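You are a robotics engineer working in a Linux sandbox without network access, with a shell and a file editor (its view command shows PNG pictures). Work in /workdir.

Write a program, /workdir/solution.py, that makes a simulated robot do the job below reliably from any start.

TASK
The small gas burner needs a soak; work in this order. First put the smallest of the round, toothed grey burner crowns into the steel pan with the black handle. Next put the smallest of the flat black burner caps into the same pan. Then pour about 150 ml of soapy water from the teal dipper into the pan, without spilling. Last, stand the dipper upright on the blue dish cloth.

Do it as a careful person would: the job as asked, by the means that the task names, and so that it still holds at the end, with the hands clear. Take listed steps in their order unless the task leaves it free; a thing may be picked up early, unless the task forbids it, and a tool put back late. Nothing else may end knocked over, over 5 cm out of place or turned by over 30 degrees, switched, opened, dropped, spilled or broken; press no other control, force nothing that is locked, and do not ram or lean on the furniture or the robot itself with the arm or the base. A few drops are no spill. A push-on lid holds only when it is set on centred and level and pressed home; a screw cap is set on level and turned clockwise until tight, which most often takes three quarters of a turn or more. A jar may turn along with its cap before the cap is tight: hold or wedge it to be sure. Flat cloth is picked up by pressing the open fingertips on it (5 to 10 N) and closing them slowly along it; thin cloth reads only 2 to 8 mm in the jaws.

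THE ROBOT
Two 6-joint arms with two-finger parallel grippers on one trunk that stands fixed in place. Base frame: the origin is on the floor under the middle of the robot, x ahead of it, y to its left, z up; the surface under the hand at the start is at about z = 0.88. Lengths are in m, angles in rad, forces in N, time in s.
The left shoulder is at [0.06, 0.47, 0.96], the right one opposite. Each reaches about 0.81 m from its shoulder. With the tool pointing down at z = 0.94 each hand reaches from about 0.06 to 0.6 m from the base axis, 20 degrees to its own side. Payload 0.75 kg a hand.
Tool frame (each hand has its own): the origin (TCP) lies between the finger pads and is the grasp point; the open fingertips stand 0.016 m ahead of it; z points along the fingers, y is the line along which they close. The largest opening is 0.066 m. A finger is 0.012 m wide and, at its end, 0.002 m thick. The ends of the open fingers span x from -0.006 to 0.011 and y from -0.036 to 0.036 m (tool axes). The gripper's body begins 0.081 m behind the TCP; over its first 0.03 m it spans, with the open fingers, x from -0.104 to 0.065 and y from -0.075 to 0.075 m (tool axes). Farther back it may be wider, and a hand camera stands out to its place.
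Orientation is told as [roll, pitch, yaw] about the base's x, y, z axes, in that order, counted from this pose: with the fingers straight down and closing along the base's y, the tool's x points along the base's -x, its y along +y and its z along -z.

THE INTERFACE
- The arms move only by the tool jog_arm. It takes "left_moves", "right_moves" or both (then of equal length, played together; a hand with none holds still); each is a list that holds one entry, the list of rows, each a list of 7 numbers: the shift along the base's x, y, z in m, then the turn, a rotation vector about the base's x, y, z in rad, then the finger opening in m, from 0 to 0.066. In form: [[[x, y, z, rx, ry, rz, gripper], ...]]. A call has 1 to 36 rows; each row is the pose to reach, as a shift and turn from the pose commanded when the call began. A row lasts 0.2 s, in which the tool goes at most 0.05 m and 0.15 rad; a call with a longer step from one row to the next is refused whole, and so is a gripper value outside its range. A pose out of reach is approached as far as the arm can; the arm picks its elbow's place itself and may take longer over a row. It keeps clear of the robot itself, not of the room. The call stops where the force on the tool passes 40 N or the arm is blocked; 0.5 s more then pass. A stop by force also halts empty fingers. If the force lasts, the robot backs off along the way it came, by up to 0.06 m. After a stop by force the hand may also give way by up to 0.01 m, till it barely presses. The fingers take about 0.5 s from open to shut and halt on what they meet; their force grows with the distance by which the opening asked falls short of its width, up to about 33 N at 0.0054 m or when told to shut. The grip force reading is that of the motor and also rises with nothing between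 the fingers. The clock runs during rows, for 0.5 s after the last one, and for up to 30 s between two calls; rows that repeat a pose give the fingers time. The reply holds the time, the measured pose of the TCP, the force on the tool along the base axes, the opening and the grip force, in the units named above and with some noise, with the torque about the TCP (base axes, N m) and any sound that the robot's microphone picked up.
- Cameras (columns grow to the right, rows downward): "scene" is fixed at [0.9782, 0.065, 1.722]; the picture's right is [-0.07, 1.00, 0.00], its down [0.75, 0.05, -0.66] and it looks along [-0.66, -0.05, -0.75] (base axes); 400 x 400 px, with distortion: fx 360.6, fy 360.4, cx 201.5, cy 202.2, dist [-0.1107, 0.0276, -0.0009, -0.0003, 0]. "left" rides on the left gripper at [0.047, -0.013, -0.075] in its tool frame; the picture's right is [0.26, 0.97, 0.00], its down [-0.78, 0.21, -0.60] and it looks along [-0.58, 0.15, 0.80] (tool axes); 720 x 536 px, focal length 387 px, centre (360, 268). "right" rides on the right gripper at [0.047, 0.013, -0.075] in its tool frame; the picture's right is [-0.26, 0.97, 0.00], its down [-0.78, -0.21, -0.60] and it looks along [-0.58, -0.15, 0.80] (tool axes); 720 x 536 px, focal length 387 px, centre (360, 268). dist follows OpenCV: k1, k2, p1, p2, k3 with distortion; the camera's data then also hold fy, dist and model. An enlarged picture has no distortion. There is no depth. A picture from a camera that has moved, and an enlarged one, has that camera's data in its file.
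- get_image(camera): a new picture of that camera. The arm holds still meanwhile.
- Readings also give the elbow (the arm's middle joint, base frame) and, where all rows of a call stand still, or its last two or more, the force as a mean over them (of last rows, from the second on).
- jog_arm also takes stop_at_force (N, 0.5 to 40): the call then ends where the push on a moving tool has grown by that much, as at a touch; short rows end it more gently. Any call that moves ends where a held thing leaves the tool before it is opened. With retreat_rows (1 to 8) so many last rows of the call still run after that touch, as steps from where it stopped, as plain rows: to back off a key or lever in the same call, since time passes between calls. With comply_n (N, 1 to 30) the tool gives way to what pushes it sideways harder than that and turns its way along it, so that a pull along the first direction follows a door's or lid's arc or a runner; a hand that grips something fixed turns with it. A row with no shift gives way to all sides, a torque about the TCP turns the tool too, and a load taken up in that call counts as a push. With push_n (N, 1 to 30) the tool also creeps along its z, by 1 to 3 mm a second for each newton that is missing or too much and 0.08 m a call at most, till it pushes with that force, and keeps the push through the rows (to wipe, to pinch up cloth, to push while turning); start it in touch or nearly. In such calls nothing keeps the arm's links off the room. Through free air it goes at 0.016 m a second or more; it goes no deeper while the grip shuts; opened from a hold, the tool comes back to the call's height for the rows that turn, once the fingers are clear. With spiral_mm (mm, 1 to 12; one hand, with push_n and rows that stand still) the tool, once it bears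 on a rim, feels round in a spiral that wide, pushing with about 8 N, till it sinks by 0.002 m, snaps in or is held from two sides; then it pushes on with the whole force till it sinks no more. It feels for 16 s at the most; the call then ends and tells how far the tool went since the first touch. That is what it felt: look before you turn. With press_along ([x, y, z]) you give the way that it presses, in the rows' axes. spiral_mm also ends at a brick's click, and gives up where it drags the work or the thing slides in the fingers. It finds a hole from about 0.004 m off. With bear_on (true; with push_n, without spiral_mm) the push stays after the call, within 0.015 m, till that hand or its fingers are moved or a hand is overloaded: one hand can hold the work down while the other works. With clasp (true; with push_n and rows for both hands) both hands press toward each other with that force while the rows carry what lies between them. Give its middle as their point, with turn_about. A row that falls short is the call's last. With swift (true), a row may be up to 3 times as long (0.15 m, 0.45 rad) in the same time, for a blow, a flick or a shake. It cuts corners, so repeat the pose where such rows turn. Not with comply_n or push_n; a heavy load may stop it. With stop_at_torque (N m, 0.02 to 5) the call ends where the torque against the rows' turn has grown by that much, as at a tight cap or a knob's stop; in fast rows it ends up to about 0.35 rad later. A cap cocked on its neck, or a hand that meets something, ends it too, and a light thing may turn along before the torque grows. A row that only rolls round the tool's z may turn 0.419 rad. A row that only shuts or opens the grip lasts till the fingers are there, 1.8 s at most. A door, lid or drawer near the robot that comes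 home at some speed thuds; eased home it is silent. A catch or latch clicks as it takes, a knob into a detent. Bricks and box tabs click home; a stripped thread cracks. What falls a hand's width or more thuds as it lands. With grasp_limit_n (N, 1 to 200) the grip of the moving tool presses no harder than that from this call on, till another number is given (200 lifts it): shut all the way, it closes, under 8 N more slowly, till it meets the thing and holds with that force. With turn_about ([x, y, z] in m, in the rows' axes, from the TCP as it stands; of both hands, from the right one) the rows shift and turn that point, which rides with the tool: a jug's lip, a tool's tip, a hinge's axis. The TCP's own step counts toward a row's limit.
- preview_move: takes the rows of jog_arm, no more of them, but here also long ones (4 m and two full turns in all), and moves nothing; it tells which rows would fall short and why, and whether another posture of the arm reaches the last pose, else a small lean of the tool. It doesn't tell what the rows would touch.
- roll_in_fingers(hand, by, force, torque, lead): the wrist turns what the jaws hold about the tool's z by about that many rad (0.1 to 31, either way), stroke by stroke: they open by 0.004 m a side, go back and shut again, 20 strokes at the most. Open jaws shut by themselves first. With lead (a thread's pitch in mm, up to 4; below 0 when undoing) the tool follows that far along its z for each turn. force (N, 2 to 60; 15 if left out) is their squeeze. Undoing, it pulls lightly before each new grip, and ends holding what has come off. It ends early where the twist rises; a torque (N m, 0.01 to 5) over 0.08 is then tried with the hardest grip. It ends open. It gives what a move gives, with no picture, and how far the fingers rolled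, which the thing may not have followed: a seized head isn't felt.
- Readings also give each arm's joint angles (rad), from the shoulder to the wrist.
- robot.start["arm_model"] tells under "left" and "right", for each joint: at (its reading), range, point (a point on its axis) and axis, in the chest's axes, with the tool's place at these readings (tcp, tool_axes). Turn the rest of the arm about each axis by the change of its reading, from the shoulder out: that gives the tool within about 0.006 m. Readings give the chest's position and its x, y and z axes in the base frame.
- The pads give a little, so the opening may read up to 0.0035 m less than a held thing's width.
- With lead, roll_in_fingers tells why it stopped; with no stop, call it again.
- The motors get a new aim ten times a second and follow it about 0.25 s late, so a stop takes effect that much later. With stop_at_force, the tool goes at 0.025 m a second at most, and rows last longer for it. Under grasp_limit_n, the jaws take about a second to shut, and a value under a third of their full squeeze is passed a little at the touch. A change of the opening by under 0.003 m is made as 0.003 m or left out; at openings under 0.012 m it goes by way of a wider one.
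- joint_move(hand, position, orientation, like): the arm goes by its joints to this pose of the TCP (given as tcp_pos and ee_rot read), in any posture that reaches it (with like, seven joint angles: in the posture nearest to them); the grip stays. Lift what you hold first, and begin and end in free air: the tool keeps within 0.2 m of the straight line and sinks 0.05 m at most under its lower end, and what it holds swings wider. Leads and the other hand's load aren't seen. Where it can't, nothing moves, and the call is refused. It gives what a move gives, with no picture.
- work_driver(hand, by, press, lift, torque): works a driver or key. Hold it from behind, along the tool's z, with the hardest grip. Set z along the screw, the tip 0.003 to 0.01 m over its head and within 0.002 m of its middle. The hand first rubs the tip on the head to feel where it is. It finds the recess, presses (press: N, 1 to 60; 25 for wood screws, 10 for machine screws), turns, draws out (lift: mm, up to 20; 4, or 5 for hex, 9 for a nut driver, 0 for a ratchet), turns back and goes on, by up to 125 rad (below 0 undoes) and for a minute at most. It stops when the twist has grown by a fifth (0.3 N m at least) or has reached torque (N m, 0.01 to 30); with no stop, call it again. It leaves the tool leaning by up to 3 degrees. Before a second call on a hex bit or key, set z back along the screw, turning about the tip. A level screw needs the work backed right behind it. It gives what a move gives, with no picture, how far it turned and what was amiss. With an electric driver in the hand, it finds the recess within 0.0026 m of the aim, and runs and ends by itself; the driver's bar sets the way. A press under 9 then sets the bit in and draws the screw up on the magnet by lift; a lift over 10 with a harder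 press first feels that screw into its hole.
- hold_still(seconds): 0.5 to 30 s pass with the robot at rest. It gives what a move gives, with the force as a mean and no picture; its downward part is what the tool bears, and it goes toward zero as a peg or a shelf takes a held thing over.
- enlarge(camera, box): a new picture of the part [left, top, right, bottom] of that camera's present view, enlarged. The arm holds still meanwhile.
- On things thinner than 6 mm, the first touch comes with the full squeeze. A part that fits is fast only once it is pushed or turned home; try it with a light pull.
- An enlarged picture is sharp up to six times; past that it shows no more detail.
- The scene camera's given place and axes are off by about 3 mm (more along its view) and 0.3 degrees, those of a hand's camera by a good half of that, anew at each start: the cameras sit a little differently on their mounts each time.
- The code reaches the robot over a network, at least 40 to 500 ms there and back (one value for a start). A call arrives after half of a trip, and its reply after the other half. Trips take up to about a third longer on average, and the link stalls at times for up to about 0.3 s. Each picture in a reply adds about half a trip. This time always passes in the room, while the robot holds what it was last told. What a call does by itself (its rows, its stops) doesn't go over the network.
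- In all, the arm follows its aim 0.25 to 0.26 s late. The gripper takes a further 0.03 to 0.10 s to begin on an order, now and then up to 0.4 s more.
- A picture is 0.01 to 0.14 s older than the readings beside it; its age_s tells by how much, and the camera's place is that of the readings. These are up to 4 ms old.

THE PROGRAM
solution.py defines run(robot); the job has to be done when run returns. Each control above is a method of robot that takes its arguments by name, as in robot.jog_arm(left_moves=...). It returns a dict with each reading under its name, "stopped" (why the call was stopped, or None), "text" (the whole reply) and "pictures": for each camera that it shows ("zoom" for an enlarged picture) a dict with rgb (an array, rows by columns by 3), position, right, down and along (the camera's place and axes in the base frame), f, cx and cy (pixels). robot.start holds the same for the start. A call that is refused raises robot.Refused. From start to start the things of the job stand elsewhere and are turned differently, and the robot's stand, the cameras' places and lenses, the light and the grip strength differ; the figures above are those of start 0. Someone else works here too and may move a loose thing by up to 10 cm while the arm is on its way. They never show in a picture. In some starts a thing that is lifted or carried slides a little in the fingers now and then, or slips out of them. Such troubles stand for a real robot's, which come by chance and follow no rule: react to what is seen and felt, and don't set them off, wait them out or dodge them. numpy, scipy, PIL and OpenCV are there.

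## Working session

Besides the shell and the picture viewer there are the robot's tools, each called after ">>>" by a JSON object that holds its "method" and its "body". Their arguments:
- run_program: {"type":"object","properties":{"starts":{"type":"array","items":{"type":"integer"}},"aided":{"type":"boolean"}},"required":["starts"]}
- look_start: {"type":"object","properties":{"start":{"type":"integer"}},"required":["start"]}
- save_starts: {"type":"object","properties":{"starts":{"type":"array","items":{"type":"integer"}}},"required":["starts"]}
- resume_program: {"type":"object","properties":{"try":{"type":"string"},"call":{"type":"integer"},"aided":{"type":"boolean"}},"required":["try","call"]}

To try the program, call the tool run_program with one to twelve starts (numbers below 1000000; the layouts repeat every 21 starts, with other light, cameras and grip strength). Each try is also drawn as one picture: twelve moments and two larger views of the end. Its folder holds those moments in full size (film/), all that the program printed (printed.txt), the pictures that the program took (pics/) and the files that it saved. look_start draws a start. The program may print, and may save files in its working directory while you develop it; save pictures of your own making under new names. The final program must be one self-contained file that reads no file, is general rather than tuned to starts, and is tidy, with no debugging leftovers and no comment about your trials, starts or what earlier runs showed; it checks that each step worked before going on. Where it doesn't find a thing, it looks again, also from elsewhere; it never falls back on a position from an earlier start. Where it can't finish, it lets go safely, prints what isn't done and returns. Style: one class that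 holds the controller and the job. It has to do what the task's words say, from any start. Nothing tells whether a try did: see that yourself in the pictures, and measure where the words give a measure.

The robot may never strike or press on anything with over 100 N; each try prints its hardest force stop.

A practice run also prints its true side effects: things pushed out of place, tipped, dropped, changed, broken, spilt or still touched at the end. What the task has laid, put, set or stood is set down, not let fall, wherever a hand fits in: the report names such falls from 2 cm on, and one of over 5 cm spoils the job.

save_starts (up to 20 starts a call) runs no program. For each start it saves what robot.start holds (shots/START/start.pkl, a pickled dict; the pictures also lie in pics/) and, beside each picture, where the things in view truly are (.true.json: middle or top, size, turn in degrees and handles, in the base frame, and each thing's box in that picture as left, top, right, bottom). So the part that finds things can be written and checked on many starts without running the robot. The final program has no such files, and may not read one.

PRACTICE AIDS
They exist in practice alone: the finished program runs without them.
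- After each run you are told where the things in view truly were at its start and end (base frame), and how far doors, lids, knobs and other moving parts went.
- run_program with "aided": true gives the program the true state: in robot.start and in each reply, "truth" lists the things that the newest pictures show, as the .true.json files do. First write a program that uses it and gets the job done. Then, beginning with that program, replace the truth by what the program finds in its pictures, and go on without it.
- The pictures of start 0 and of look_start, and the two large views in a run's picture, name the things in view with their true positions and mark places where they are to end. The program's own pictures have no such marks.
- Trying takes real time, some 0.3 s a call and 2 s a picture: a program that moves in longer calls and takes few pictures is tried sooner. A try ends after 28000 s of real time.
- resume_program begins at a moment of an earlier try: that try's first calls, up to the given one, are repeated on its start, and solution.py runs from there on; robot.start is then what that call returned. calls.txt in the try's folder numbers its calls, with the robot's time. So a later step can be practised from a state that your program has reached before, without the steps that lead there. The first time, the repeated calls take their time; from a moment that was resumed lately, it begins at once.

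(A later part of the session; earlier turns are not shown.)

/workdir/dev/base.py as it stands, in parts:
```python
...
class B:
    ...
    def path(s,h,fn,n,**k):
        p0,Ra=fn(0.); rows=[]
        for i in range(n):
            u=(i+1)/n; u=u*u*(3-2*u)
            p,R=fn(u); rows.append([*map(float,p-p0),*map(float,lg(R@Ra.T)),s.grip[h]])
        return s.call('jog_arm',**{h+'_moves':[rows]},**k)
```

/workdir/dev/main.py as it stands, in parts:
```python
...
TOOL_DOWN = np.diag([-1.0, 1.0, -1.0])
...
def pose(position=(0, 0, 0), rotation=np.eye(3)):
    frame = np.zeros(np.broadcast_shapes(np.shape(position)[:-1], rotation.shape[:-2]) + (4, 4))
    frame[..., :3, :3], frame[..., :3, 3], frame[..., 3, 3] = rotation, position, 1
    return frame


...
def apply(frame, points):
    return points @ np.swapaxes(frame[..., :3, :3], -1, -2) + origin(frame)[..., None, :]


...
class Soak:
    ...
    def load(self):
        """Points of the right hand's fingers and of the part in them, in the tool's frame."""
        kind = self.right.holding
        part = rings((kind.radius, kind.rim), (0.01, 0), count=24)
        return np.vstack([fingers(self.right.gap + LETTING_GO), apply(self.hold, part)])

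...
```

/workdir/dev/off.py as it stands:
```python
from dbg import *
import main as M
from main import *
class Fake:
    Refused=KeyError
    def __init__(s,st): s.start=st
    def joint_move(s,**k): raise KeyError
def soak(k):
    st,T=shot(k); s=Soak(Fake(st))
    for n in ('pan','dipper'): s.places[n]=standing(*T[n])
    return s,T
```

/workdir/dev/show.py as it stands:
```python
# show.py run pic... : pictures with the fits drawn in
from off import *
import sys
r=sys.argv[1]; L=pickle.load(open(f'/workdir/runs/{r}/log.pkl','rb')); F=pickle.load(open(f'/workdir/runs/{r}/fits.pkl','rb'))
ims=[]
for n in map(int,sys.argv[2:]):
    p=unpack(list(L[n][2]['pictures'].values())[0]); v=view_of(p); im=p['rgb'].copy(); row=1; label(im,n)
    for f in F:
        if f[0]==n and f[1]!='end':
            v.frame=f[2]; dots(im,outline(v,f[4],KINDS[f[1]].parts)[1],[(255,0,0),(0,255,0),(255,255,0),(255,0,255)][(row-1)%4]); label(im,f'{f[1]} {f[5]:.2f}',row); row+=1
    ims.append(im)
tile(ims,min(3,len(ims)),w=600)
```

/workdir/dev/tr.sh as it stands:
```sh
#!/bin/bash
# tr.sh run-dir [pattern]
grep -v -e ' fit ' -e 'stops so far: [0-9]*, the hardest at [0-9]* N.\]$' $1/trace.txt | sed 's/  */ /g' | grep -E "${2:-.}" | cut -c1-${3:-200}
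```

```bash
cd /workdir; dev/tr.sh runs/024_start55 '.' 230 | awk '/put_in_pan\(cap\)/{f=1} f' | head -75
```

```text
[66-95 t197 c3.1] put_in_pan(cap) -> None 
 [96-96 t204 c0.0] travel(right, <[ 0.26 -0.4701 1.13 ] y180 l0.0>) -> None miss [ 1.5 -1.4 1.1] [-0.2 -0.2 -0.3] F [11.0, 0.6, 6.1] m 0.25
 [97-97 t205 c0.0] grip(left, 0.066) -> None gap 0.066 F [-0.1, -0.3, 0.5] z 1.1304
 [98-98 t205 c0.2] look_for(pan, [ 0.4359 -0.0621 0.8807], 0.02) -> True err [-4.8 3.8 -0. ] yaw 6.6
 [98-98 t205 c0.2] find(pan) -> None 
 [99-99 t205 c0.2] look_for(dipper, [0.2838 0.1868 0.88 ], 0.02) -> True err [-5.1 6.4 -0. ] yaw 21.3
 [99-99 t205 c0.2] find(dipper) -> None 
 [100-100 t211 c0.0] travel(left, <[0.2214 0.2657 1.1661] y128 l11.5>) -> None miss [ 3.3 -2.9 -2.4] [0.5 0.4 0.3] F [-4.3, 7.3, -7.5] m 0.39
 [101-101 t211 c0.2] sight(left, dipper) -> True err [-4.9 6.2 -0. ] yaw 20.2 dq [-0.2 -0.4 -0.1 3.2 -0.7 0.2] T [-0.2 6.9 0.1] m [ 0.1 0.1 -0. ]
 [102-102 t216 c0.0] travel(left, <[0.2065 0.23 1.1118] y-167 l22.9>) -> None miss [-0.8 0. 1.5] [-0.2 -0.1 -0.1] F [4.0, -9.4, 6.3] m 0.78
 [103-103 t216 c0.3] sight(left, dipper) -> True err [-3.9 5.2 -0.2] yaw 20.3 dq [-0.3 -0.3 -0.1 3.7 -0.8 0.5] T [ 0.2 10.4 0.3] m [-0.2 0.4 -0.2]
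 [104-105 t227 c0.0] travel(left, <[0.2924 0.2423 1.1488] y65 l5.7>) -> None miss [0. 0.7 0.2] [-0. 0.1 0.3] F [-8.5, 7.8, -11.5] m 0.34
 [106-106 t227 c0.3] sight(left, dipper) -> True err [-3.8 9.1 0.9] yaw 20.2 dq [-0.2 -0.3 -0.1 3.9 -1.1 0.5] T [-0.8 12. -0.5] m [-1. 0.6 -0.1]
 [107-107 t232 c0.0] travel(left, <[0.432 0.247 1.0506] y23 l28.6>) -> None miss [-0.9 -1. -0.6] [ 0.1 0.1 -0.2] F [2.2, -0.7, 6.7] m 0.06
 [108-108 t234 c0.0] move(left, <[0.432 0.247 1.0506] y23 l28.6>, 0.5, 0.003) -> None miss [ 0.5 0.3 -2.8] [ 0.2 0.3 -0.1] F [-20.8, 7.0, -7.7] m 0.06
 [109-109 t234 c0.2] sight(left, dipper) -> True err [-2.5 7.3 0.5] yaw 20.3 dq [-0.2 -0.1 -0.1 3.7 -1.2 0.8] T [-2.5 11.8 0.1] m [-1.5 0.8 0.2]
 [110-111 t238 c0.0] move(left, <[0.4142 0.235 1.0108] y20 l28.6>, 0.5, 0.003) -> None miss [ 0.7 -0.5 1.5] [ 0.1 -0.2 0.1] F [1.7, -0.6, -7.7] m 0.20
 [112-112 t238 c0.2] sight(left, dipper) -> True err [-3. 6.2 0.2] yaw 20.3 dq [-0.2 0. -0.1 3.8 -1.3 0.7] T [-2.9 12.4 0.6] m [-1.8 0.9 0.3]
 [113-113 t241 c0.0] move(left, <[0.3957 0.2272 0.9754] y20 l28.6>, 0.4, 0.002) -> None miss [ 0.4 -0.1 0.7] [-0.1 -0.1 0. ] F [19.5, -9.2, 1.1] m 0.35
 [114-114 t241 c0.1] look_for(dipper, [0.2858 0.1866 0.8802], 0.12) -> False err [-3. 6.2 0.2] yaw 20.3
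 [114-114 t241 c0.1] check_place(dipper, 0.012) -> None 
 [115-115 t244 c0.0] move(left, <[0.3755 0.2197 0.9359] y20 l28.6>, 0.4, 0.002) -> None miss [0.4 0.7 1.2] [-0.4 -0. 0.1] F [15.8, -8.3, 0.4] m 0.50
 [116-116 t244 c0.1] look_for(dipper, [0.2858 0.1866 0.8802], 0.12) -> False err [-3. 6.2 0.2] yaw 20.3
 [116-116 t244 c0.1] check_place(dipper, 0.012) -> None 
 [117-117 t247 c0.0] grip(left, 0) -> None gap 0.0185 F [14.6, -8.6, 0.4] z 0.9365
 [118-118 t247 c0.1] watch_dipper() -> None D <[0.2858 0.1866 0.8802] y20 l0.0> tiltxy [-0. 0.] true tilt 0 yaw 22.0 foot [0.88, 0.971] low 0.8802 dH [-0.6 2.4 0.2] gap 0.0185
 [119-119 t251 c0.0] move(left, <[0.3752 0.2199 0.9645] y20 l28.7>, 0.15, 0.006) -> None miss [ 0.2 -1.2 -0.3] [ 0.2 -0. -0.3] F [2.7, -1.7, -13.5] m 0.42
 [120-120 t251 c0.1] watch_dipper() -> None D <[0.2904 0.1878 0.9013] y20 l3.5> tiltxy [3.5 0.2] true tilt 2 yaw 22.0 foot [0.902, 1.003] low 0.8979 dH [-0.6 1.8 0.5] gap 0.0185
 [96-120 t251 c2.1] take_dipper() -> None 
 [121-120 t251 c0.0] plan_pour() -> 0.5236 
 [121-122 t264 c0.1] bring([..], 0.6) -> None D <[ 0.3674 -0.1077 1.0025] y120 l0.4> tiltxy [-0.4 0.2] true tilt 14 yaw 125.0 foot [0.939, 1.106] low 1.0021 dH [-5.3 7.3 10.7] gap 0.024
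 [121-122 t264 c0.3] carry(<[ 0.3705 -0.1042 1. ] y120 l0.0>) -> None D <[ 0.3674 -0.1077 1.0025] y120 l0.4> tiltxy [-0.4 0.2] true tilt 14 yaw 125.0 foot [0.939, 1.106] low 1.0021 dH [-5.3 7.3 10.7] gap 0.024
 [123-123 t264 c0.1] watch_dipper() -> None D <[ 0.3674 -0.1077 1.0025] y120 l0.4> tiltxy [-0.4 0.2] true tilt 14 yaw 125.0 foot [0.939, 1.106] low 1.0021 dH [-5.3 7.3 10.7] gap 0.024
 [124-124 t266 c0.0] move(left, <[ 0.3232 -0.0228 1.0572] y120 l32.2>, 0.3, 0.003) -> None miss [-1.4 -1.3 -1.6] [-0. -0.1 -0.3] F [4.2, -12.8, 7.5] m 0.76
 [125-125 t266 c0.3] look_for(pan, [ 0.4398 -0.0642 0.88 ], 0.12) -> True err [-5.2 3.8 -0. ] yaw 5.8
 [125-125 t266 c0.3] check_place(pan, 0.006) -> None 
 [121-125 t266 c0.7] hover(0.5236) -> None 
 [127-127 t270 c0.1] watch_dipper() -> None D <[ 0.3683 -0.106 0.9979] y120 l0.1> tiltxy [-0.1 -0. ] true tilt 13 yaw 125.0 foot [0.937, 1.099] low 0.9978 dH [-4.4 6.5 12.7] gap 0.024
 [129-129 t272 c0.1] watch_dipper() -> None D <[ 0.3681 -0.1056 0.9969] y120 l0.1> tiltxy [ 0. -0.] true tilt 13 yaw 125.0 foot [0.937, 1.099] low 0.9969 dH [-4.5 6.7 12. ] gap 0.024
 [131-131 t276 c0.1] watch_dipper() -> None D <[ 0.3691 -0.1045 0.9972] y120 l0.1> tiltxy [ 0. -0.] true tilt 13 yaw 125.0 foot [0.937, 1.099] low 0.9972 dH [-3.8 7.7 12.3] gap 0.024
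 [126-131 t276] gauge() !! the water in the dipper is not to be seen
[96-131 t276] pour() !! the water in the dipper is not to be seen
 [132-132 t283 c0.0] bring([..], 0.6) -> None D <[0.4011 0.2228 1.0017] y138 l0.4> tiltxy [-0.3 0.2] true tilt 14 yaw 143.0 foot [0.935, 1.103] low 1.0013 dH [-0.9 8.2 12.9] gap 0.024
 [132-132 t283 c0.2] carry(<[0.4 0.22 1. ] y138 l0.0>) -> None D <[0.4011 0.2228 1.0017] y138 l0.4> tiltxy [-0.3 0.2] true tilt 14 yaw 143.0 foot [0.935, 1.103] low 1.0013 dH [-0.9 8.2 12.9] gap 0.024
[132-132 t283 c0.2] draw_back() -> None 
 [133-133 t283 c0.2] look_for(pan, [ 0.4398 -0.0642 0.88 ], 0.02) -> True err [-4.6 3.8 -0. ] yaw 6.8
 [133-133 t283 c0.2] find(pan) -> None 
 [134-133 t283 c0.0] plan_pour() -> 0.5236 
 [134-134 t291 c0.0] bring([..], 0.6) -> None D <[ 0.3679 -0.1064 1.0019] y120 l0.2> tiltxy [-0.2 0. ] true tilt 14 yaw 126.0 foot [0.937, 1.105] low 1.0017 dH [-4.5 7.3 11.5] gap 0.024
 [134-134 t291 c0.2] carry(<[ 0.3707 -0.1042 1. ] y120 l0.0>) -> None D <[ 0.3679 -0.1064 1.0019] y120 l0.2> tiltxy [-0.2 0. ] true tilt 14 yaw 126.0 foot [0.937, 1.105] low 1.0017 dH [-4.5 7.3 11.5] gap 0.024
 [135-135 t291 c0.1] watch_dipper() -> None D <[ 0.3679 -0.1064 1.0019] y120 l0.2> tiltxy [-0.2 0. ] true tilt 14 yaw 126.0 foot [0.937, 1.105] low 1.0017 dH [-4.5 7.3 11.5] gap 0.024
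 [136-137 t295 c0.0] move(left, <[ 0.3234 -0.0228 1.0572] y120 l32.2>, 0.3, 0.003) -> None miss [-0.9 -1.9 -0.2] [-0.3 -0. -0.3] F [2.3, -10.3, 6.4] m 0.76
 [138-138 t295 c0.3] look_for(pan, [ 0.44 -0.0642 0.88 ], 0.12) -> True err [-5.3 6.6 -0. ] yaw 5.8
 [138-138 t295 c0.3] check_place(pan, 0.006) -> None 
 [134-138 t295 c0.6] hover(0.5236) -> None 
 [140-140 t298 c0.1] watch_dipper() -> None D <[ 0.3698 -0.106 0.9993] y120 l0.2> tiltxy [-0.2 0.1] true tilt 14 yaw 125.0 foot [0.937, 1.103] low 0.9991 dH [-4.1 7.5 10.9] gap 0.024
 [142-142 t301 c0.1] watch_dipper() -> None D <[ 0.37 -0.1064 1.0004] y120 l0.4> tiltxy [-0.4 0.1] true tilt 14 yaw 125.0 foot [0.937, 1.103] low 1.0000 dH [-4. 7.4 12.6] gap 0.024
 [144-144 t304 c0.1] watch_dipper() -> None D <[ 0.3698 -0.106 0.9994] y120 l0.3> tiltxy [-0.2 0.1] true tilt 14 yaw 125.0 foot [0.937, 1.102] low 0.9991 dH [-5.2 6.6 11.8] gap 0.024
 [139-144 t304] gauge() !! the water in the dipper is not to be seen
[133-144 t304] pour() !! the water in the dipper is not to be seen
 [145-145 t312 c0.0] bring([..], 0.6) -> None D <[0.4003 0.2254 0.9964] y138 l0.6> tiltxy [ 0.6 -0.1] true tilt 15 yaw 143.0 foot [0.929, 1.1] low 0.9958 dH [-0.5 8. 13.8] gap 0.024
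 [145-145 t312 c0.2] carry(<[0.4 0.22 1. ] y138 l0.0>) -> None D <[0.4003 0.2254 0.9964] y138 l0.6> tiltxy [ 0.6 -0.1] true tilt 15 yaw 143.0 foot [0.929, 1.1] low 0.9958 dH [-0.5 8. 13.8] gap 0.024
[145-145 t312 c0.2] draw_back() -> None 
 [146-146 t312 c0.1] look_for(pan, [ 0.44 -0.0642 0.88 ], 0.02) -> True err [-4.7 4.3 -0. ] yaw 6.7
 [146-146 t312 c0.1] find(pan) -> None 
 [147-146 t312 c0.0] plan_pour() -> 0.5236 
 [147-147 t320 c0.0] bring([..], 0.6) -> None D <[ 0.3687 -0.1052 1.0004] y120 l0.2> tiltxy [-0.1 0.2] true tilt 14 yaw 126.0 foot [0.936, 1.104] low 1.0002 dH [-5.2 6.7 11.2] gap 0.024
 [147-147 t320 c0.2] carry(<[ 0.3706 -0.1036 1. ] y120 l0.0>) -> None D <[ 0.3687 -0.1052 1.0004] y120 l0.2> tiltxy [-0.1 0.2] true tilt 14 yaw 126.0 foot [0.936, 1.104] low 1.0002 dH [-5.2 6.7 11.2] gap 0.024
 [148-148 t320 c0.1] watch_dipper() -> None D <[ 0.3687 -0.1052 1.0004] y120 l0.2> tiltxy [-0.1 0.2] true tilt 14 yaw 126.0 foot [0.936, 1.104] low 1.0002 dH [-5.2 6.7 11.2] gap 0.024
 [149-149 t322 c0.0] move(left, <[ 0.3233 -0.0223 1.0572] y120 l32.2>, 0.3, 0.003) -> None miss [ 1.1 -0.4 -0.1] [-0.1 -0.1 0.1] F [-9.0, 14.8, -12.0] m 0.76
 [150-150 t322 c0.3] look_for(pan, [ 0.4399 -0.0636 0.88 ], 0.12) -> True err [-5.3 4.1 -0. ] yaw 6.3
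 [150-150 t322 c0.3] check_place(pan, 0.006) -> None 
 [147-150 t322 c0.6] hover(0.5236) -> None 
 [152-152 t325 c0.1] watch_dipper() -> None D <[ 0.3719 -0.104 1.0006] y120 l0.1> tiltxy [-0.1 -0. ] true tilt 14 yaw 125.0 foot [0.937, 1.104] low 1.0006 dH [-4.9 6.9 11.4] gap 0.024
 [154-154 t328 c0.1] watch_dipper() -> None D <[ 0.3728 -0.1039 1.0005] y120 l0.1> tiltxy [-0.1 0.1] true tilt 14 yaw 125.0 foot [0.937, 1.104] low 1.0003 dH [-4.1 7. 11.3] gap 0.024
```

```bash
cd /workdir/dev; python show.py 024_start55 112 118 120 123 127 140; python - <<'E'
from off import *
L=pickle.load(open('/workdir/runs/024_start55/log.pkl','rb'))
for n in range(117,128):
    name,k,o=L[n]; t=[x for x in o.get('truth',[]) if 'dipper' in x['name']]
    print(n,name,o.get('time_s'),o.get('left_finger_gap'),o.get('left_grip_force'),o.get('left_force'),o.get('left_torque'),[l for l in o['text'].split('\n') if 'heard' in l], {a:t[0][a] for a in ('centre','tilt','yaw','handles','foot_top_z')} if t else '')
E
```

```text
117 jog_arm 246.8 0.0185 32.6 [14.6, -8.6, 0.4] [0.01, 0.44, -0.05] [] {'centre': [0.351, 0.2, 0.925], 'tilt': 0, 'yaw': 22.0, 'handles': [[0.413, 0.231, 0.962]], 'foot_top_z': [0.88, 0.971]}
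118 enlarge None None None None None [] {'centre': [0.351, 0.2, 0.925], 'tilt': 0, 'yaw': 22.0, 'handles': [[0.413, 0.231, 0.962]], 'foot_top_z': [0.88, 0.971]}
119 jog_arm 250.7 0.0185 33.5 [2.7, -1.7, -13.5] [0.04, -0.83, 0.05] [] {'centre': [0.352, 0.2, 0.952], 'tilt': 2, 'yaw': 22.0, 'handles': [[0.413, 0.23, 0.991]], 'foot_top_z': [0.902, 1.003]}
120 enlarge None None None None None [] {'centre': [0.352, 0.2, 0.953], 'tilt': 2, 'yaw': 22.0, 'handles': [[0.413, 0.23, 0.991]], 'foot_top_z': [0.902, 1.003]}
121 jog_arm 257.7 0.024 33.3 [16.9, -9.4, -2.5] [0.58, 0.21, -0.21] [] {'centre': [0.355, 0.141, 1.018], 'tilt': 15, 'yaw': 73.0, 'handles': [[0.371, 0.199, 1.069]], 'foot_top_z': [0.932, 1.103]}
122 jog_arm 264.2 0.024 33.0 [-9.7, 21.1, -14.1] [0.01, 0.12, -0.02] [] {'centre': [0.341, -0.046, 1.022], 'tilt': 14, 'yaw': 125.0, 'handles': [[0.306, 0.003, 1.073]], 'foot_top_z': [0.939, 1.106]}
123 enlarge None None None None None [] {'centre': [0.341, -0.046, 1.022], 'tilt': 14, 'yaw': 125.0, 'handles': [[0.306, 0.003, 1.073]], 'foot_top_z': [0.939, 1.106]}
124 jog_arm 266.2 0.024 33.1 [4.2, -12.8, 7.5] [0.27, 0.09, -0.04] [] {'centre': [0.341, -0.045, 1.019], 'tilt': 13, 'yaw': 125.0, 'handles': [[0.306, 0.004, 1.068]], 'foot_top_z': [0.937, 1.1]}
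125 enlarge None None None None None [] {'centre': [0.341, -0.045, 1.019], 'tilt': 13, 'yaw': 125.0, 'handles': [[0.306, 0.004, 1.068]], 'foot_top_z': [0.937, 1.1]}
126 hold_still 269.5 0.024 33.6 [2.8, -9.8, 5.1] [0.25, 0.11, -0.07] [] {'centre': [0.342, -0.045, 1.018], 'tilt': 13, 'yaw': 125.0, 'handles': [[0.306, 0.005, 1.067]], 'foot_top_z': [0.937, 1.099]}
127 enlarge None None None None None [] {'centre': [0.342, -0.045, 1.018], 'tilt': 13, 'yaw': 125.0, 'handles': [[0.306, 0.005, 1.067]], 'foot_top_z': [0.937, 1.099]}
```

View /tmp/m.png

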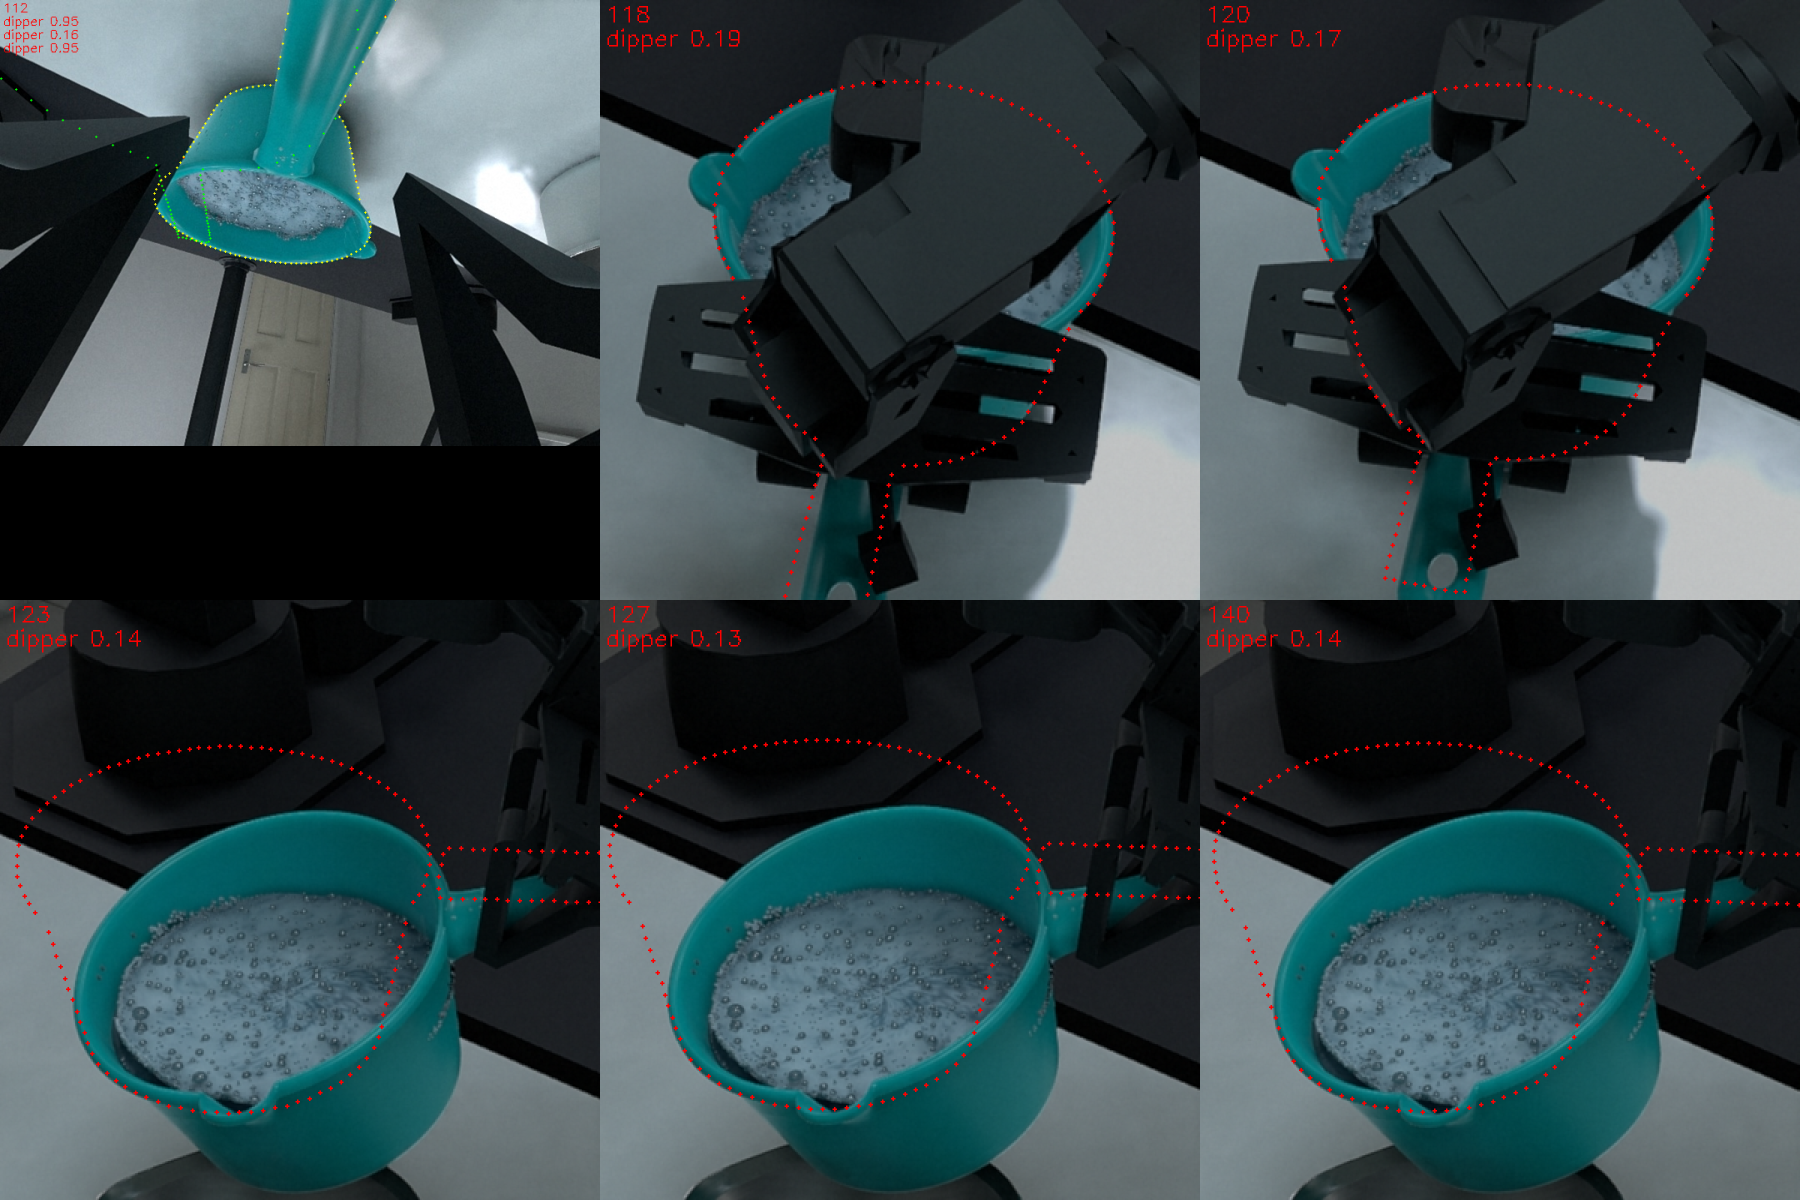

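```bash
cd /workdir/dev; cat > t32.py <<'E'
from off import *
import sys,glob,os
np.set_printoptions(precision=1,suppress=True,linewidth=200)
def readpose(o,a): return pose(o[a+'_tcp_pos'],Rotation.from_euler('xyz',o[a+'_ee_rot']).as_matrix()@TOOL_DOWN)
for d in sorted(sum([glob.glob(f'/workdir/runs/{p}*') for p in sys.argv[1:]],[])):
    if not os.path.exists(d+'/log.pkl'): continue
    L=pickle.load(open(d+'/log.pkl','rb')); last=None; out=[]; first=None; cnt=0
    for n,(name,k,o) in enumerate(L):
        t=[x for x in o.get('truth',[]) if 'dipper' in x['name']]
        if name!='jog_arm' or not t or o['left_grip_force']<10 or 'handles' not in t[0]: continue
        F=inv(readpose(o,'left')); h=apply(F,np.array(t[0]['handles']))[0]*1000; cnt+=1
        if first is None: first=h; out.append(f'first {h} gap {o["left_finger_gap"]} grip {o["left_grip_force"]}')
        if last is not None and norm(h-last)>3.5: out.append(f'@{n} d{h-last} gap {o["left_finger_gap"]}')
        last=h
    if cnt: print(d[-11:],' '.join(out),'| total',last-first)
E
python t32.py 01 02 | cut -c1-260
```

```text
/012_start0 first [ 21.9   0.5 -45. ] gap 0.0178 grip 32.9 @35 d[5.9 1.8 3.6] gap 0.0187 @39 d[-4.   1.  -4.1] gap 0.0187 @51 d[ 2.2 -0.7  3.8] gap 0.0187 @55 d[-3.   0.1 -3.9] gap 0.0187 @68 d[3.1 0.  4.2] gap 0.0187 @72 d[-4.5  2.4  1. ] gap 0.0187 | total [
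012_start26 first [ 24.1  -5.6 -37.5] gap 0.0185 grip 25.8 @35 d[-4.7 -2.7  2. ] gap 0.0185 @39 d[2.7 1.  3.7] gap 0.0185 @51 d[-3.1 -1.9 -3.8] gap 0.0185 @55 d[3.3 1.1 3.7] gap 0.0185 @67 d[-3.8 -1.6 -5.5] gap 0.0185 @71 d[ 2.5 -4.6 -4.6] gap 0.0185 @72 d[ 2.
013_start12 first [ 19.4  -3.7 -39.1] gap 0.0179 grip 32.6 @91 d[-1.9 -0.6 -3. ] gap 0.0177 @99 d[5.4 0.7 6.8] gap 0.0177 @100 d[ 2.9 -1.8  6. ] gap 0.0177 | total [ 7.5  0.2 18. ]
013_start20 first [ 28.4   5.6 -40.5] gap 0.0188 grip 25.1 | total [-2.2  1.3 -0.7]
/013_start6 first [ 23.7   1.  -42.1] gap 0.0189 grip 32.8 | total [-0.4  5.8 -2.7]
015_start45 first [ 17.4  -1.8 -40.9] gap 0.0183 grip 33.2 @121 d[-0.1  4.5  0.7] gap 0.0183 @122 d[ 3.7  3.1 -0.3] gap 0.0183 @123 d[ 4.1 -1.  -2.7] gap 0.0183 @139 d[2.4 1.8 2.8] gap 0.0183 | total [ 6.   5.7 -1.6]
015_start46 first [ 21.2   5.6 -41.8] gap 0.018 grip 24.0 @144 d[2.5 0.8 2.5] gap 0.0184 | total [ 0.9 -1.8 -2.8]
015_start47 first [ 24.9  -5.9 -37.2] gap 0.0185 grip 33.2 @108 d[-3.9  0.9  0.4] gap 0.0185 @109 d[-3.4 -9.6 -1.9] gap 0.0185 @116 d[4.8 4.5 5.9] gap 0.0185 @124 d[-2.4 -2.3 -2.8] gap 0.0185 @126 d[-5.4 -4.3 -6.1] gap 0.0185 @132 d[6.4 5.7 6.2] gap 0.0185 @14
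017_start37 first [ 20.4   3.6 -44.9] gap 0.0184 grip 32.6 @122 d[2.8 3.2 0.3] gap 0.0184 @129 d[-3.3 -1.5 -2.8] gap 0.0184 @139 d[3.  0.4 3.2] gap 0.0184 @146 d[-3.3  1.7  1.9] gap 0.0184 | total [2.4 2.4 3.3]
017_start42 first [ 19.7   1.  -41.7] gap 0.0181 grip 32.6 @120 d[1.7 5.4 3. ] gap 0.0184 @127 d[-3.2  1.1 -3.3] gap 0.0184 @137 d[ 3.3 -0.2  3.4] gap 0.0184 @144 d[-2.9 -1.6 -1.5] gap 0.0184 | total [0.9 5.8 3.1]
017_start44 first [ 21.5  -1.6 -44.6] gap 0.0181 grip 26.0 | total [1.  1.5 0.7]
017_start46 first [ 21.1   5.6 -41.9] gap 0.0184 grip 24.3 @116 d[-2.6 -1.  -3.2] gap 0.0184 | total [ 0.5 -1.8 -1.3]
017_start48 first [ 25.    1.1 -40.4] gap 0.0191 grip 32.8 @118 d[-2.6 -0.7 -2.7] gap 0.0189 @144 d[0.3 3.3 1.5] gap 0.0195 | total [-0.4  5.  -3.2]
018_start37 first [ 20.9   3.  -44.6] gap 0.0184 grip 33.1 @46 d[-2.5 -0.1 -3.3] gap 0.0184 @55 d[2.8 0.6 3.3] gap 0.0182 | total [ 3.7 -0.9  0.7]
018_start40 first [ 20.1   0.7 -39.3] gap 0.0183 grip 27.7 @35 d[ 3.1  1.6 -0.8] gap 0.0183 @36 d[ 0.9 -2.  -2.8] gap 0.0187 | total [ 4.4  2.3 -3.6]
018_start42 first [ 21.5   1.8 -40.6] gap 0.0186 grip 32.9 | total [-0.1 -0.5 -0.7]
018_start44 first [ 20.9  -1.  -43.3] gap 0.0184 grip 26.3 | total [-0.1 -0.7  0.1]
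018_start46 first [ 20.9   5.9 -41.7] gap 0.018 grip 24.1 | total [ 0.  -1.2 -0.2]
018_start48 first [ 23.    1.1 -39.4] gap 0.0191 grip 33.3 | total [-1.3  1.6 -4.8]
019_start23 first [ 23.   -0.8 -43.2] gap 0.0184 grip 33.9 | total [-1.7 -1.3 -0.9]
019_start26 first [ 24.7  -5.2 -36.8] gap 0.0185 grip 26.0 @38 d[3.5 0.6 2.9] gap 0.0188 @43 d[-4.3 -0.2 -3.1] gap 0.0188 @44 d[5.4 1.4 3.8] gap 0.0188 @51 d[-2.5 -3.  -2.9] gap 0.0188 @53 d[-5.1 -1.8 -4.9] gap 0.0188 @59 d[2.9 0.7 2.5] gap 0.0188 @64 d[-3.5 -
019_start42 first [ 21.3   1.4 -40.9] gap 0.0187 grip 32.9 @36 d[2.6 2.1 0.9] gap 0.0187 @47 d[-4.  -0.8 -2.9] gap 0.0187 @54 d[2.3 1.3 2.6] gap 0.0184 @56 d[3.7 1.3 3.8] gap 0.0184 | total [2.9 1.5 3.8]
019_start44 first [ 19.1  -1.6 -43. ] gap 0.0186 grip 26.3 | total [-1.1 -1.7  0.4]
019_start45 first [ 18.3  -1.7 -38.8] gap 0.0188 grip 32.9 @34 d[1.  4.6 1.8] gap 0.0187 @35 d[ 3.9  1.8 -1.4] gap 0.0187 @36 d[ 0.5 -3.4 -2.2] gap 0.0187 @57 d[3.  0.3 3.2] gap 0.0192 | total [ 5.5  2.9 -3. ]
019_start46 first [ 21.2   5.8 -41.5] gap 0.0184 grip 23.9 | total [ 1.5 -5.5 -2.1]
019_start47 first [ 24.5  -4.5 -38. ] gap 0.0185 grip 32.8 @33 d[-3.2  1.  -1.9] gap 0.0185 @39 d[4.  0.7 2.3] gap 0.0185 @45 d[-3.8 -0.7 -2. ] gap 0.0185 @46 d[5.1 1.4 3.8] gap 0.0185 @53 d[-2.5 -2.2 -3.6] gap 0.0185 @55 d[-4.8 -1.4 -3.6] gap 0.0185 @60 d[3.4
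019_start48 first [ 23.5   0.6 -39.3] gap 0.0193 grip 33.3 | total [-1.7  0.9 -3.2]
020_start40 first [ 19.7   1.4 -38.9] gap 0.0183 grip 28.1 @121 d[ 2.7  2.2 -1. ] gap 0.0183 @129 d[-2.4 -0.7 -3.1] gap 0.0183 @139 d[ 2.  -0.6  3.2] gap 0.0183 @145 d[-2.3 -0.5 -3. ] gap 0.0183 @155 d[2.7 0.5 3. ] gap 0.0187 | total [ 3.9  4.1 -3.1]
020_start49 first [ 25.4  -2.7 -42.3] gap 0.0186 grip 23.0 @126 d[-0.4 -4.2  2.1] gap 0.0189 @133 d[2.4 2.4 1.4] gap 0.0189 | total [ 0.1 -1.9  1.8]
020_start50 first [ 20.7  -1.2 -42.8] gap 0.0184 grip 21.8 @134 d[-3.1 -1.7 -1.3] gap 0.0184 | total [-0.6  1.2 -0.2]
020_start51 first [ 23.   -1.2 -42.1] gap 0.0185 grip 33.1 | total [-0.4  0.1 -0.8]
020_start52 first [ 22.1   0.3 -44.6] gap 0.018 grip 20.5 | total [-1.6  0.6  0.9]
020_start53 first [ 20.3  -5.4 -45.2] gap 0.0186 grip 20.4 @110 d[-3.2  1.   1.2] gap 0.0186 @111 d[-0.5  4.8  1.9] gap 0.0186 @112 d[4.8 2.6 2.9] gap 0.0186 @119 d[ 3.6 -0.3  3.7] gap 0.0186 @129 d[-3.6 -0.2 -4. ] gap 0.0186 @135 d[4.3 0.6 3.3] gap 0.0186 @14
020_start54 first [ 21.5  -2.7 -40.4] gap 0.018 grip 33.3 @129 d[-3.   0.5 -2.9] gap 0.0177 @135 d[ 3.1 -0.1  3.3] gap 0.0177 @145 d[-3.  -0.4 -3.5] gap 0.0177 @151 d[3.5 1.4 3.5] gap 0.0177 @160 d[-3.8 -0.6 -3.7] gap 0.0177 | total [ 0.8 -1.7 -0.7]
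020_start55 first [ 20.   -0.4 -42.8] gap 0.0185 grip 32.4 @109 d[ 3.5  0.1 -0.6] gap 0.0187 @133 d[-2.9 -1.1 -2.2] gap 0.0198 @142 d[5.  0.5 4.4] gap 0.0205 | total [3.7 2.9 0.3]
022_start40 first [ 19.2   0.9 -38.2] gap 0.0187 grip 27.9 @152 d[2.2 2.1 3. ] gap 0.0195 @153 d[4.  3.  1.1] gap 0.0199 @154 d[ 3.3 -0.9 -2.2] gap 0.0207 @179 d[-3.4 -0.7 -2.5] gap 0.0215 @188 d[3.  1.7 2.7] gap 0.0215 | total [7.9 4.7 1.9]
022_start48 first [ 23.7   1.3 -39.9] gap 0.0191 grip 32.3 @141 d[-0.2  1.5 -3.3] gap 0.0189 | total [-0.5  5.5 -3.5]
022_start51 first [ 22.4  -1.9 -41.7] gap 0.0185 grip 32.7 | total [-0.1  1.1  2.1]
022_start52 first [ 25.2  -0.1 -45.5] gap 0.0183 grip 21.0 | total [-3.2  0.5 -0.6]
022_start55 first [ 20.9  -1.3 -42.7] gap 0.0185 grip 32.7 @151 d[2.9 0.7 1.9] gap 0.0187 @158 d[-3.5 -0.8 -2.2] gap 0.0187 @167 d[2.8 1.  3. ] gap 0.02 @174 d[2.4 1.6 2.2] gap 0.0208 | total [3.4 3.1 0.4]
022_start57 first [ 19.1   2.9 -40.4] gap 0.0185 grip 26.6 | total [ 3.1 -3.   0.9]
024_start40 first [ 18.3   2.  -40.6] gap 0.0183 grip 28.0 @137 d[-2.2 -0.2 -3.1] gap 0.0179 @146 d[3.5 1.3 3.9] gap 0.0179 | total [ 4.8  3.1 -2.2]
024_start48 first [ 23.2   0.8 -39.7] gap 0.0191 grip 33.4 @119 d[10.9  0.8 12.9] gap 0.0233 @121 d[ -8.1   0.9 -10.9] gap 0.0233 @145 d[-0.9  3.4 -0.3] gap 0.0235 | total [2.1 8.5 1.6]
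024_start51 first [ 22.4  -1.4 -42.3] gap 0.0183 grip 33.3 | total [-0.   1.   1.4]
024_start52 first [ 24.2   0.1 -45.6] gap 0.0183 grip 21.8 | total [-2.3  0.7  1.4]
024_start55 first [ 19.1  -0.4 -42.4] gap 0.0185 grip 32.6 @121 d[ 5.4 -3.4  8.1] gap 0.024 @193 d[-4.   0.4  0.3] gap 0.024 @194 d[3.  1.9 4.4] gap 0.024 @196 d[4.5 1.1 4.9] gap 0.024 @199 d[ 7.4  1.5 15.8] gap 0.023 | total [18.7  1.8 31.3]
```

```bash
cd /workdir; dev/tr.sh runs/024_start48 '.' 230 | awk '/grip\(left, 0\)/{f=1} f' | head -16;  dev/tr.sh runs/024_start48 '.' 230 | sed -n 96,112p; dev/tr.sh runs/024_start55 '.' 230 | tail -22 | head -16
```

```text
 [117-117 t259 c0.0] grip(left, 0) -> None gap 0.0191 F [6.7, -2.6, -0.6] z 0.9354
 [118-118 t259 c0.1] watch_dipper() -> view D <[0.2894 0.3189 0.8801] y-11 l0.8> tiltxy [0. 0.8] true tilt 0 yaw -11.0 foot [0.88, 0.971] low 0.8793 dH [4.5 1.3 0.1] gap 0.0191
 [119-119 t262 c0.0] move(left, <[0.3833 0.2991 0.9634] y-9 l28.7>, 0.15, 0.006) -> None miss [-0.2 -0.5 2.9] [-0.1 -0.1 0.1] F [0.5, 0.3, -10.0] m 0.08
 [120-120 t262 c0.1] watch_dipper() -> view D <[0.3021 0.3117 0.8887] y-11 l5.1> tiltxy [ 5.1 -0.1] true tilt 4 yaw -11.0 foot [0.878, 0.991] low 0.8837 dH [ 7.1 -0.6 6.3] gap 0.0233
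 [97-120 t262 c2.0] take_dipper() -> None 
 [121-120 t262 c0.0] plan_pour() -> 0.3491 
 [121-122 t277 c0.1] bring([..], 0.6) -> None D <[0.3704 0.0128 0.9992] y110 l0.4> tiltxy [0. 0.4] true tilt 12 yaw 109.0 foot [0.96, 1.112] low 0.9988 dH [ 3.8 5.9 -4.7] gap 0.0233
 [121-122 t277 c0.3] carry(<[0.3709 0.0126 1. ] y110 l0.0>) -> None D <[0.3704 0.0128 0.9992] y110 l0.4> tiltxy [0. 0.4] true tilt 12 yaw 109.0 foot [0.96, 1.112] low 0.9988 dH [ 3.8 5.9 -4.7] gap 0.0233
 [123-123 t277 c0.1] watch_dipper() -> view D <[0.3639 0.0252 0.979 ] y109 l11.8> tiltxy [11.7 1.5] true tilt 12 yaw 109.0 foot [0.96, 1.112] low 0.9677 dH [6.7 1. 0.6] gap 0.0233
 [124-124 t281 c0.0] move(left, <[0.3374 0.0977 1.0732] y112 l45.4>, 0.3, 0.003) -> None miss [-0.3 0.4 2.3] [-0.1 -0.1 0.1] F [8.9, -12.1, -2.1] m 1.19
 [125-125 t281 c0.3] look_for(pan, [0.4461 0.0399 0.88 ], 0.12) -> True err [ 5.2 2. -0. ] yaw -0.8
 [125-125 t281 c0.3] check_place(pan, 0.006) -> None 
 [121-125 t281 c0.7] hover(0.3491) -> None 
 [127-127 t284 c0.1] watch_dipper() -> view D <[0.3692 0.0146 1.0006] y110 l1.5> tiltxy [ 1.5 -0.2] true tilt 1 yaw 110.0 foot [0.999, 1.095] low 0.9991 dH [6.4 0.7 2. ] gap 0.0235
 [126-127 t284 c0.1] gauge() -> 560.8 poured 0 held_back -291
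 [128-128 t288 c0.0] bring([..], 0.5) -> None D <[0.3734 0.0124 0.9776] y110 l17.8> tiltxy [ 0.3 17.8] true tilt 17 yaw 110.0 foot [0.951, 1.088] low 0.9605 dH [6.7 1.5 1.3] gap 0.0235
 [83-83 t165 c0.0] move(right, <[ 0.4873 -0.2307 0.9087] y150 l14.3>, 0.3, 0.0012) -> None miss [ 0.2 0.4 -0.6] [ 0. 0.2 -0.1] F [6.0, 2.8, 5.8] m 0.48
 [84-84 t167 c0.0] move(right, <[ 0.4873 -0.2307 0.8927] y150 l14.3>, 0.3) -> None miss [0.5 0.4 2.7] [ 0.3 -0.2 -0.2] F [16.0, 7.1, 15.7] m 0.48
 [85-85 t168 c0.0] grip(right, 0) -> None gap 0.0525 F [-0.6, -1.6, 11.3] z 0.8951
 [86-86 t170] follow at [ 0.4869 -0.2311 0.9122] miss [-0.5 0.8 -7.9] q3 1.12 gap 0.0525
 [86-86 t170 c0.0] move(right, <[ 0.4874 -0.232 0.9201] y150 l14.4>, 0.6) -> None miss [-0.5 0.8 -7.9] [-0.2 0.5 0.2] F [-2.7, -1.4, -8.7] m 0.49
 [73-86 t170 c0.8] pick(cap) -> None 
 [87-86 t170 c0.9] plan_setting(cap) -> <[0.468 0.051 0.9264] y23 l34.4> 
 [87-86 t170 c0.1] low_way(<[0.4474 0.0423 0.9564] y23 l34.4>) -> . low 37 of 51
 [87-88 t183] follow at [ 0.4951 -0.12 0.9299] miss [ 0.1 -1. -2.9] q3 0.94 gap 0.0525
 [89-89 t183 c0.3] look_for(pan, [0.4461 0.0399 0.88 ], 0.12) -> True err [ 6.4 1.2 -0. ] yaw -0.1
 [89-89 t183 c0.3] check_place(pan, 0.006) -> None 
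 >> 90 stopped in row 14 (right hand): the held thing left the tool; the commanded pose is now the measured one ['stopped in row 14 (right hand): the held thing left the tool; the commanded pose is now the measured one']
 [87-90 t187] set_in_pan(cap) !! the cap slipped out of the hand
[73-90 t187] put_in_pan(cap) !! the cap slipped out of the hand
 [91-92 t202 c0.0] travel(right, <[ 0.26 -0.47 1.13] y180 l0.0>) -> None miss [-3.5 4.2 -5.1] [ 1.4 2.1 -1. ] F [9.8, 0.6, 7.6] m 0.21
[91-92 t202 c0.0] draw_back() -> None 
 [93-93 t204 c0.0] grip(right, 0.066) -> None gap 0.0659 F [8.4, 1.5, 4.7] z 1.1246
 [186-186 t402 c0.3] look_for(pan, [ 0.4393 -0.0629 0.88 ], 0.12) -> True err [-4.7 6. -0. ] yaw 5.2
 [186-186 t402 c0.3] check_place(pan, 0.006) -> None 
 [183-186 t402 c0.6] hover(0.5236) -> None 
 [188-188 t406 c0.1] watch_dipper() -> None D <[ 0.3707 -0.1035 1.0012] y120 l0.2> tiltxy [-0.2 -0.1] true tilt 14 yaw 126.0 foot [0.937, 1.104] low 1.0009 dH [-4.1 7.6 11.7] gap 0.024
 [190-190 t409 c0.1] watch_dipper() -> None D <[ 0.3707 -0.1035 1.0012] y120 l0.2> tiltxy [-0.2 -0.1] true tilt 14 yaw 126.0 foot [0.937, 1.103] low 1.0009 dH [-4.1 7.6 12.7] gap 0.024
 [192-192 t412 c0.1] watch_dipper() -> None D <[ 0.3708 -0.1034 1.0006] y120 l0.3> tiltxy [-0.2 -0.2] true tilt 14 yaw 126.0 foot [0.937, 1.103] low 1.0003 dH [-4. 7.6 12.1] gap 0.024
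 [187-192 t412] gauge() !! the water in the dipper is not to be seen
[182-192 t412] pour() !! the water in the dipper is not to be seen
 [193-194 t427 c0.1] bring([..], 0.6) -> None D <[0.2877 0.189 0.9253] y20 l0.7> tiltxy [-0.3 -0.7] true tilt 11 yaw 26.0 foot [0.869, 1.019] low 0.9246 dH [ 0.4 -0.3 15.7] gap 0.024
[193-194 t427 c0.3] carry(<[0.2858 0.1866 0.9202] y20 l0.0>) -> None D <[0.2877 0.189 0.9253] y20 l0.7> tiltxy [-0.3 -0.7] true tilt 11 yaw 26.0 foot [0.869, 1.019] low 0.9246 dH [ 0.4 -0.3 15.7] gap 0.024
 [195-195 t427 c0.1] watch_dipper() -> None D <[0.2877 0.189 0.9253] y20 l0.7> tiltxy [-0.3 -0.7] true tilt 11 yaw 26.0 foot [0.869, 1.018] low 0.9246 dH [ 0.4 -0.3 16.7] gap 0.024
 [196-196 t429 c0.0] move(left, <[0.374 0.2195 0.9574] y20 l32.2>, 0.3, 0.004) -> None miss [-0.1 -1.6 3.3] [-0.7 0. -0.5] F [2.9, 1.8, 8.7] m 0.40
 [197-197 t429 c0.1] watch_dipper() -> None D <[0.2855 0.1851 0.9039] y20 l0.7> tiltxy [-0.2 -0.6] true tilt 2 yaw 24.0 foot [0.878, 0.976] low 0.9033 dH [-1.5 -0.2 22.3] gap 0.024
 [198-200 t435 c0.0] move(left, <[0.374 0.2195 0.9434] y20 l32.2>, 0.3, 0.004) -> None miss [-3.6 -1. -7.6] [ 0.7 0.9 -0.4] F [-1.9, -1.7, -10.7] m 0.44
 [201-201 t435 c0.1] watch_dipper() -> None D <[0.281 0.1869 0.8796] y20 l1.1> tiltxy [-0.6 0.9] true tilt 24 yaw 22.0 foot [0.811, 1.02] low 0.8785 dH [-0.7 1.8 39.1] gap 0.023
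 [202-202 t438 c0.0] move(left, <[0.374 0.2195 0.9364] y20 l32.2>, 0.12) -> None miss [1. 0.1 1.5] [-0.2 -0.1 -0.2] F [15.0, -10.9, -1.5] m 0.45
```

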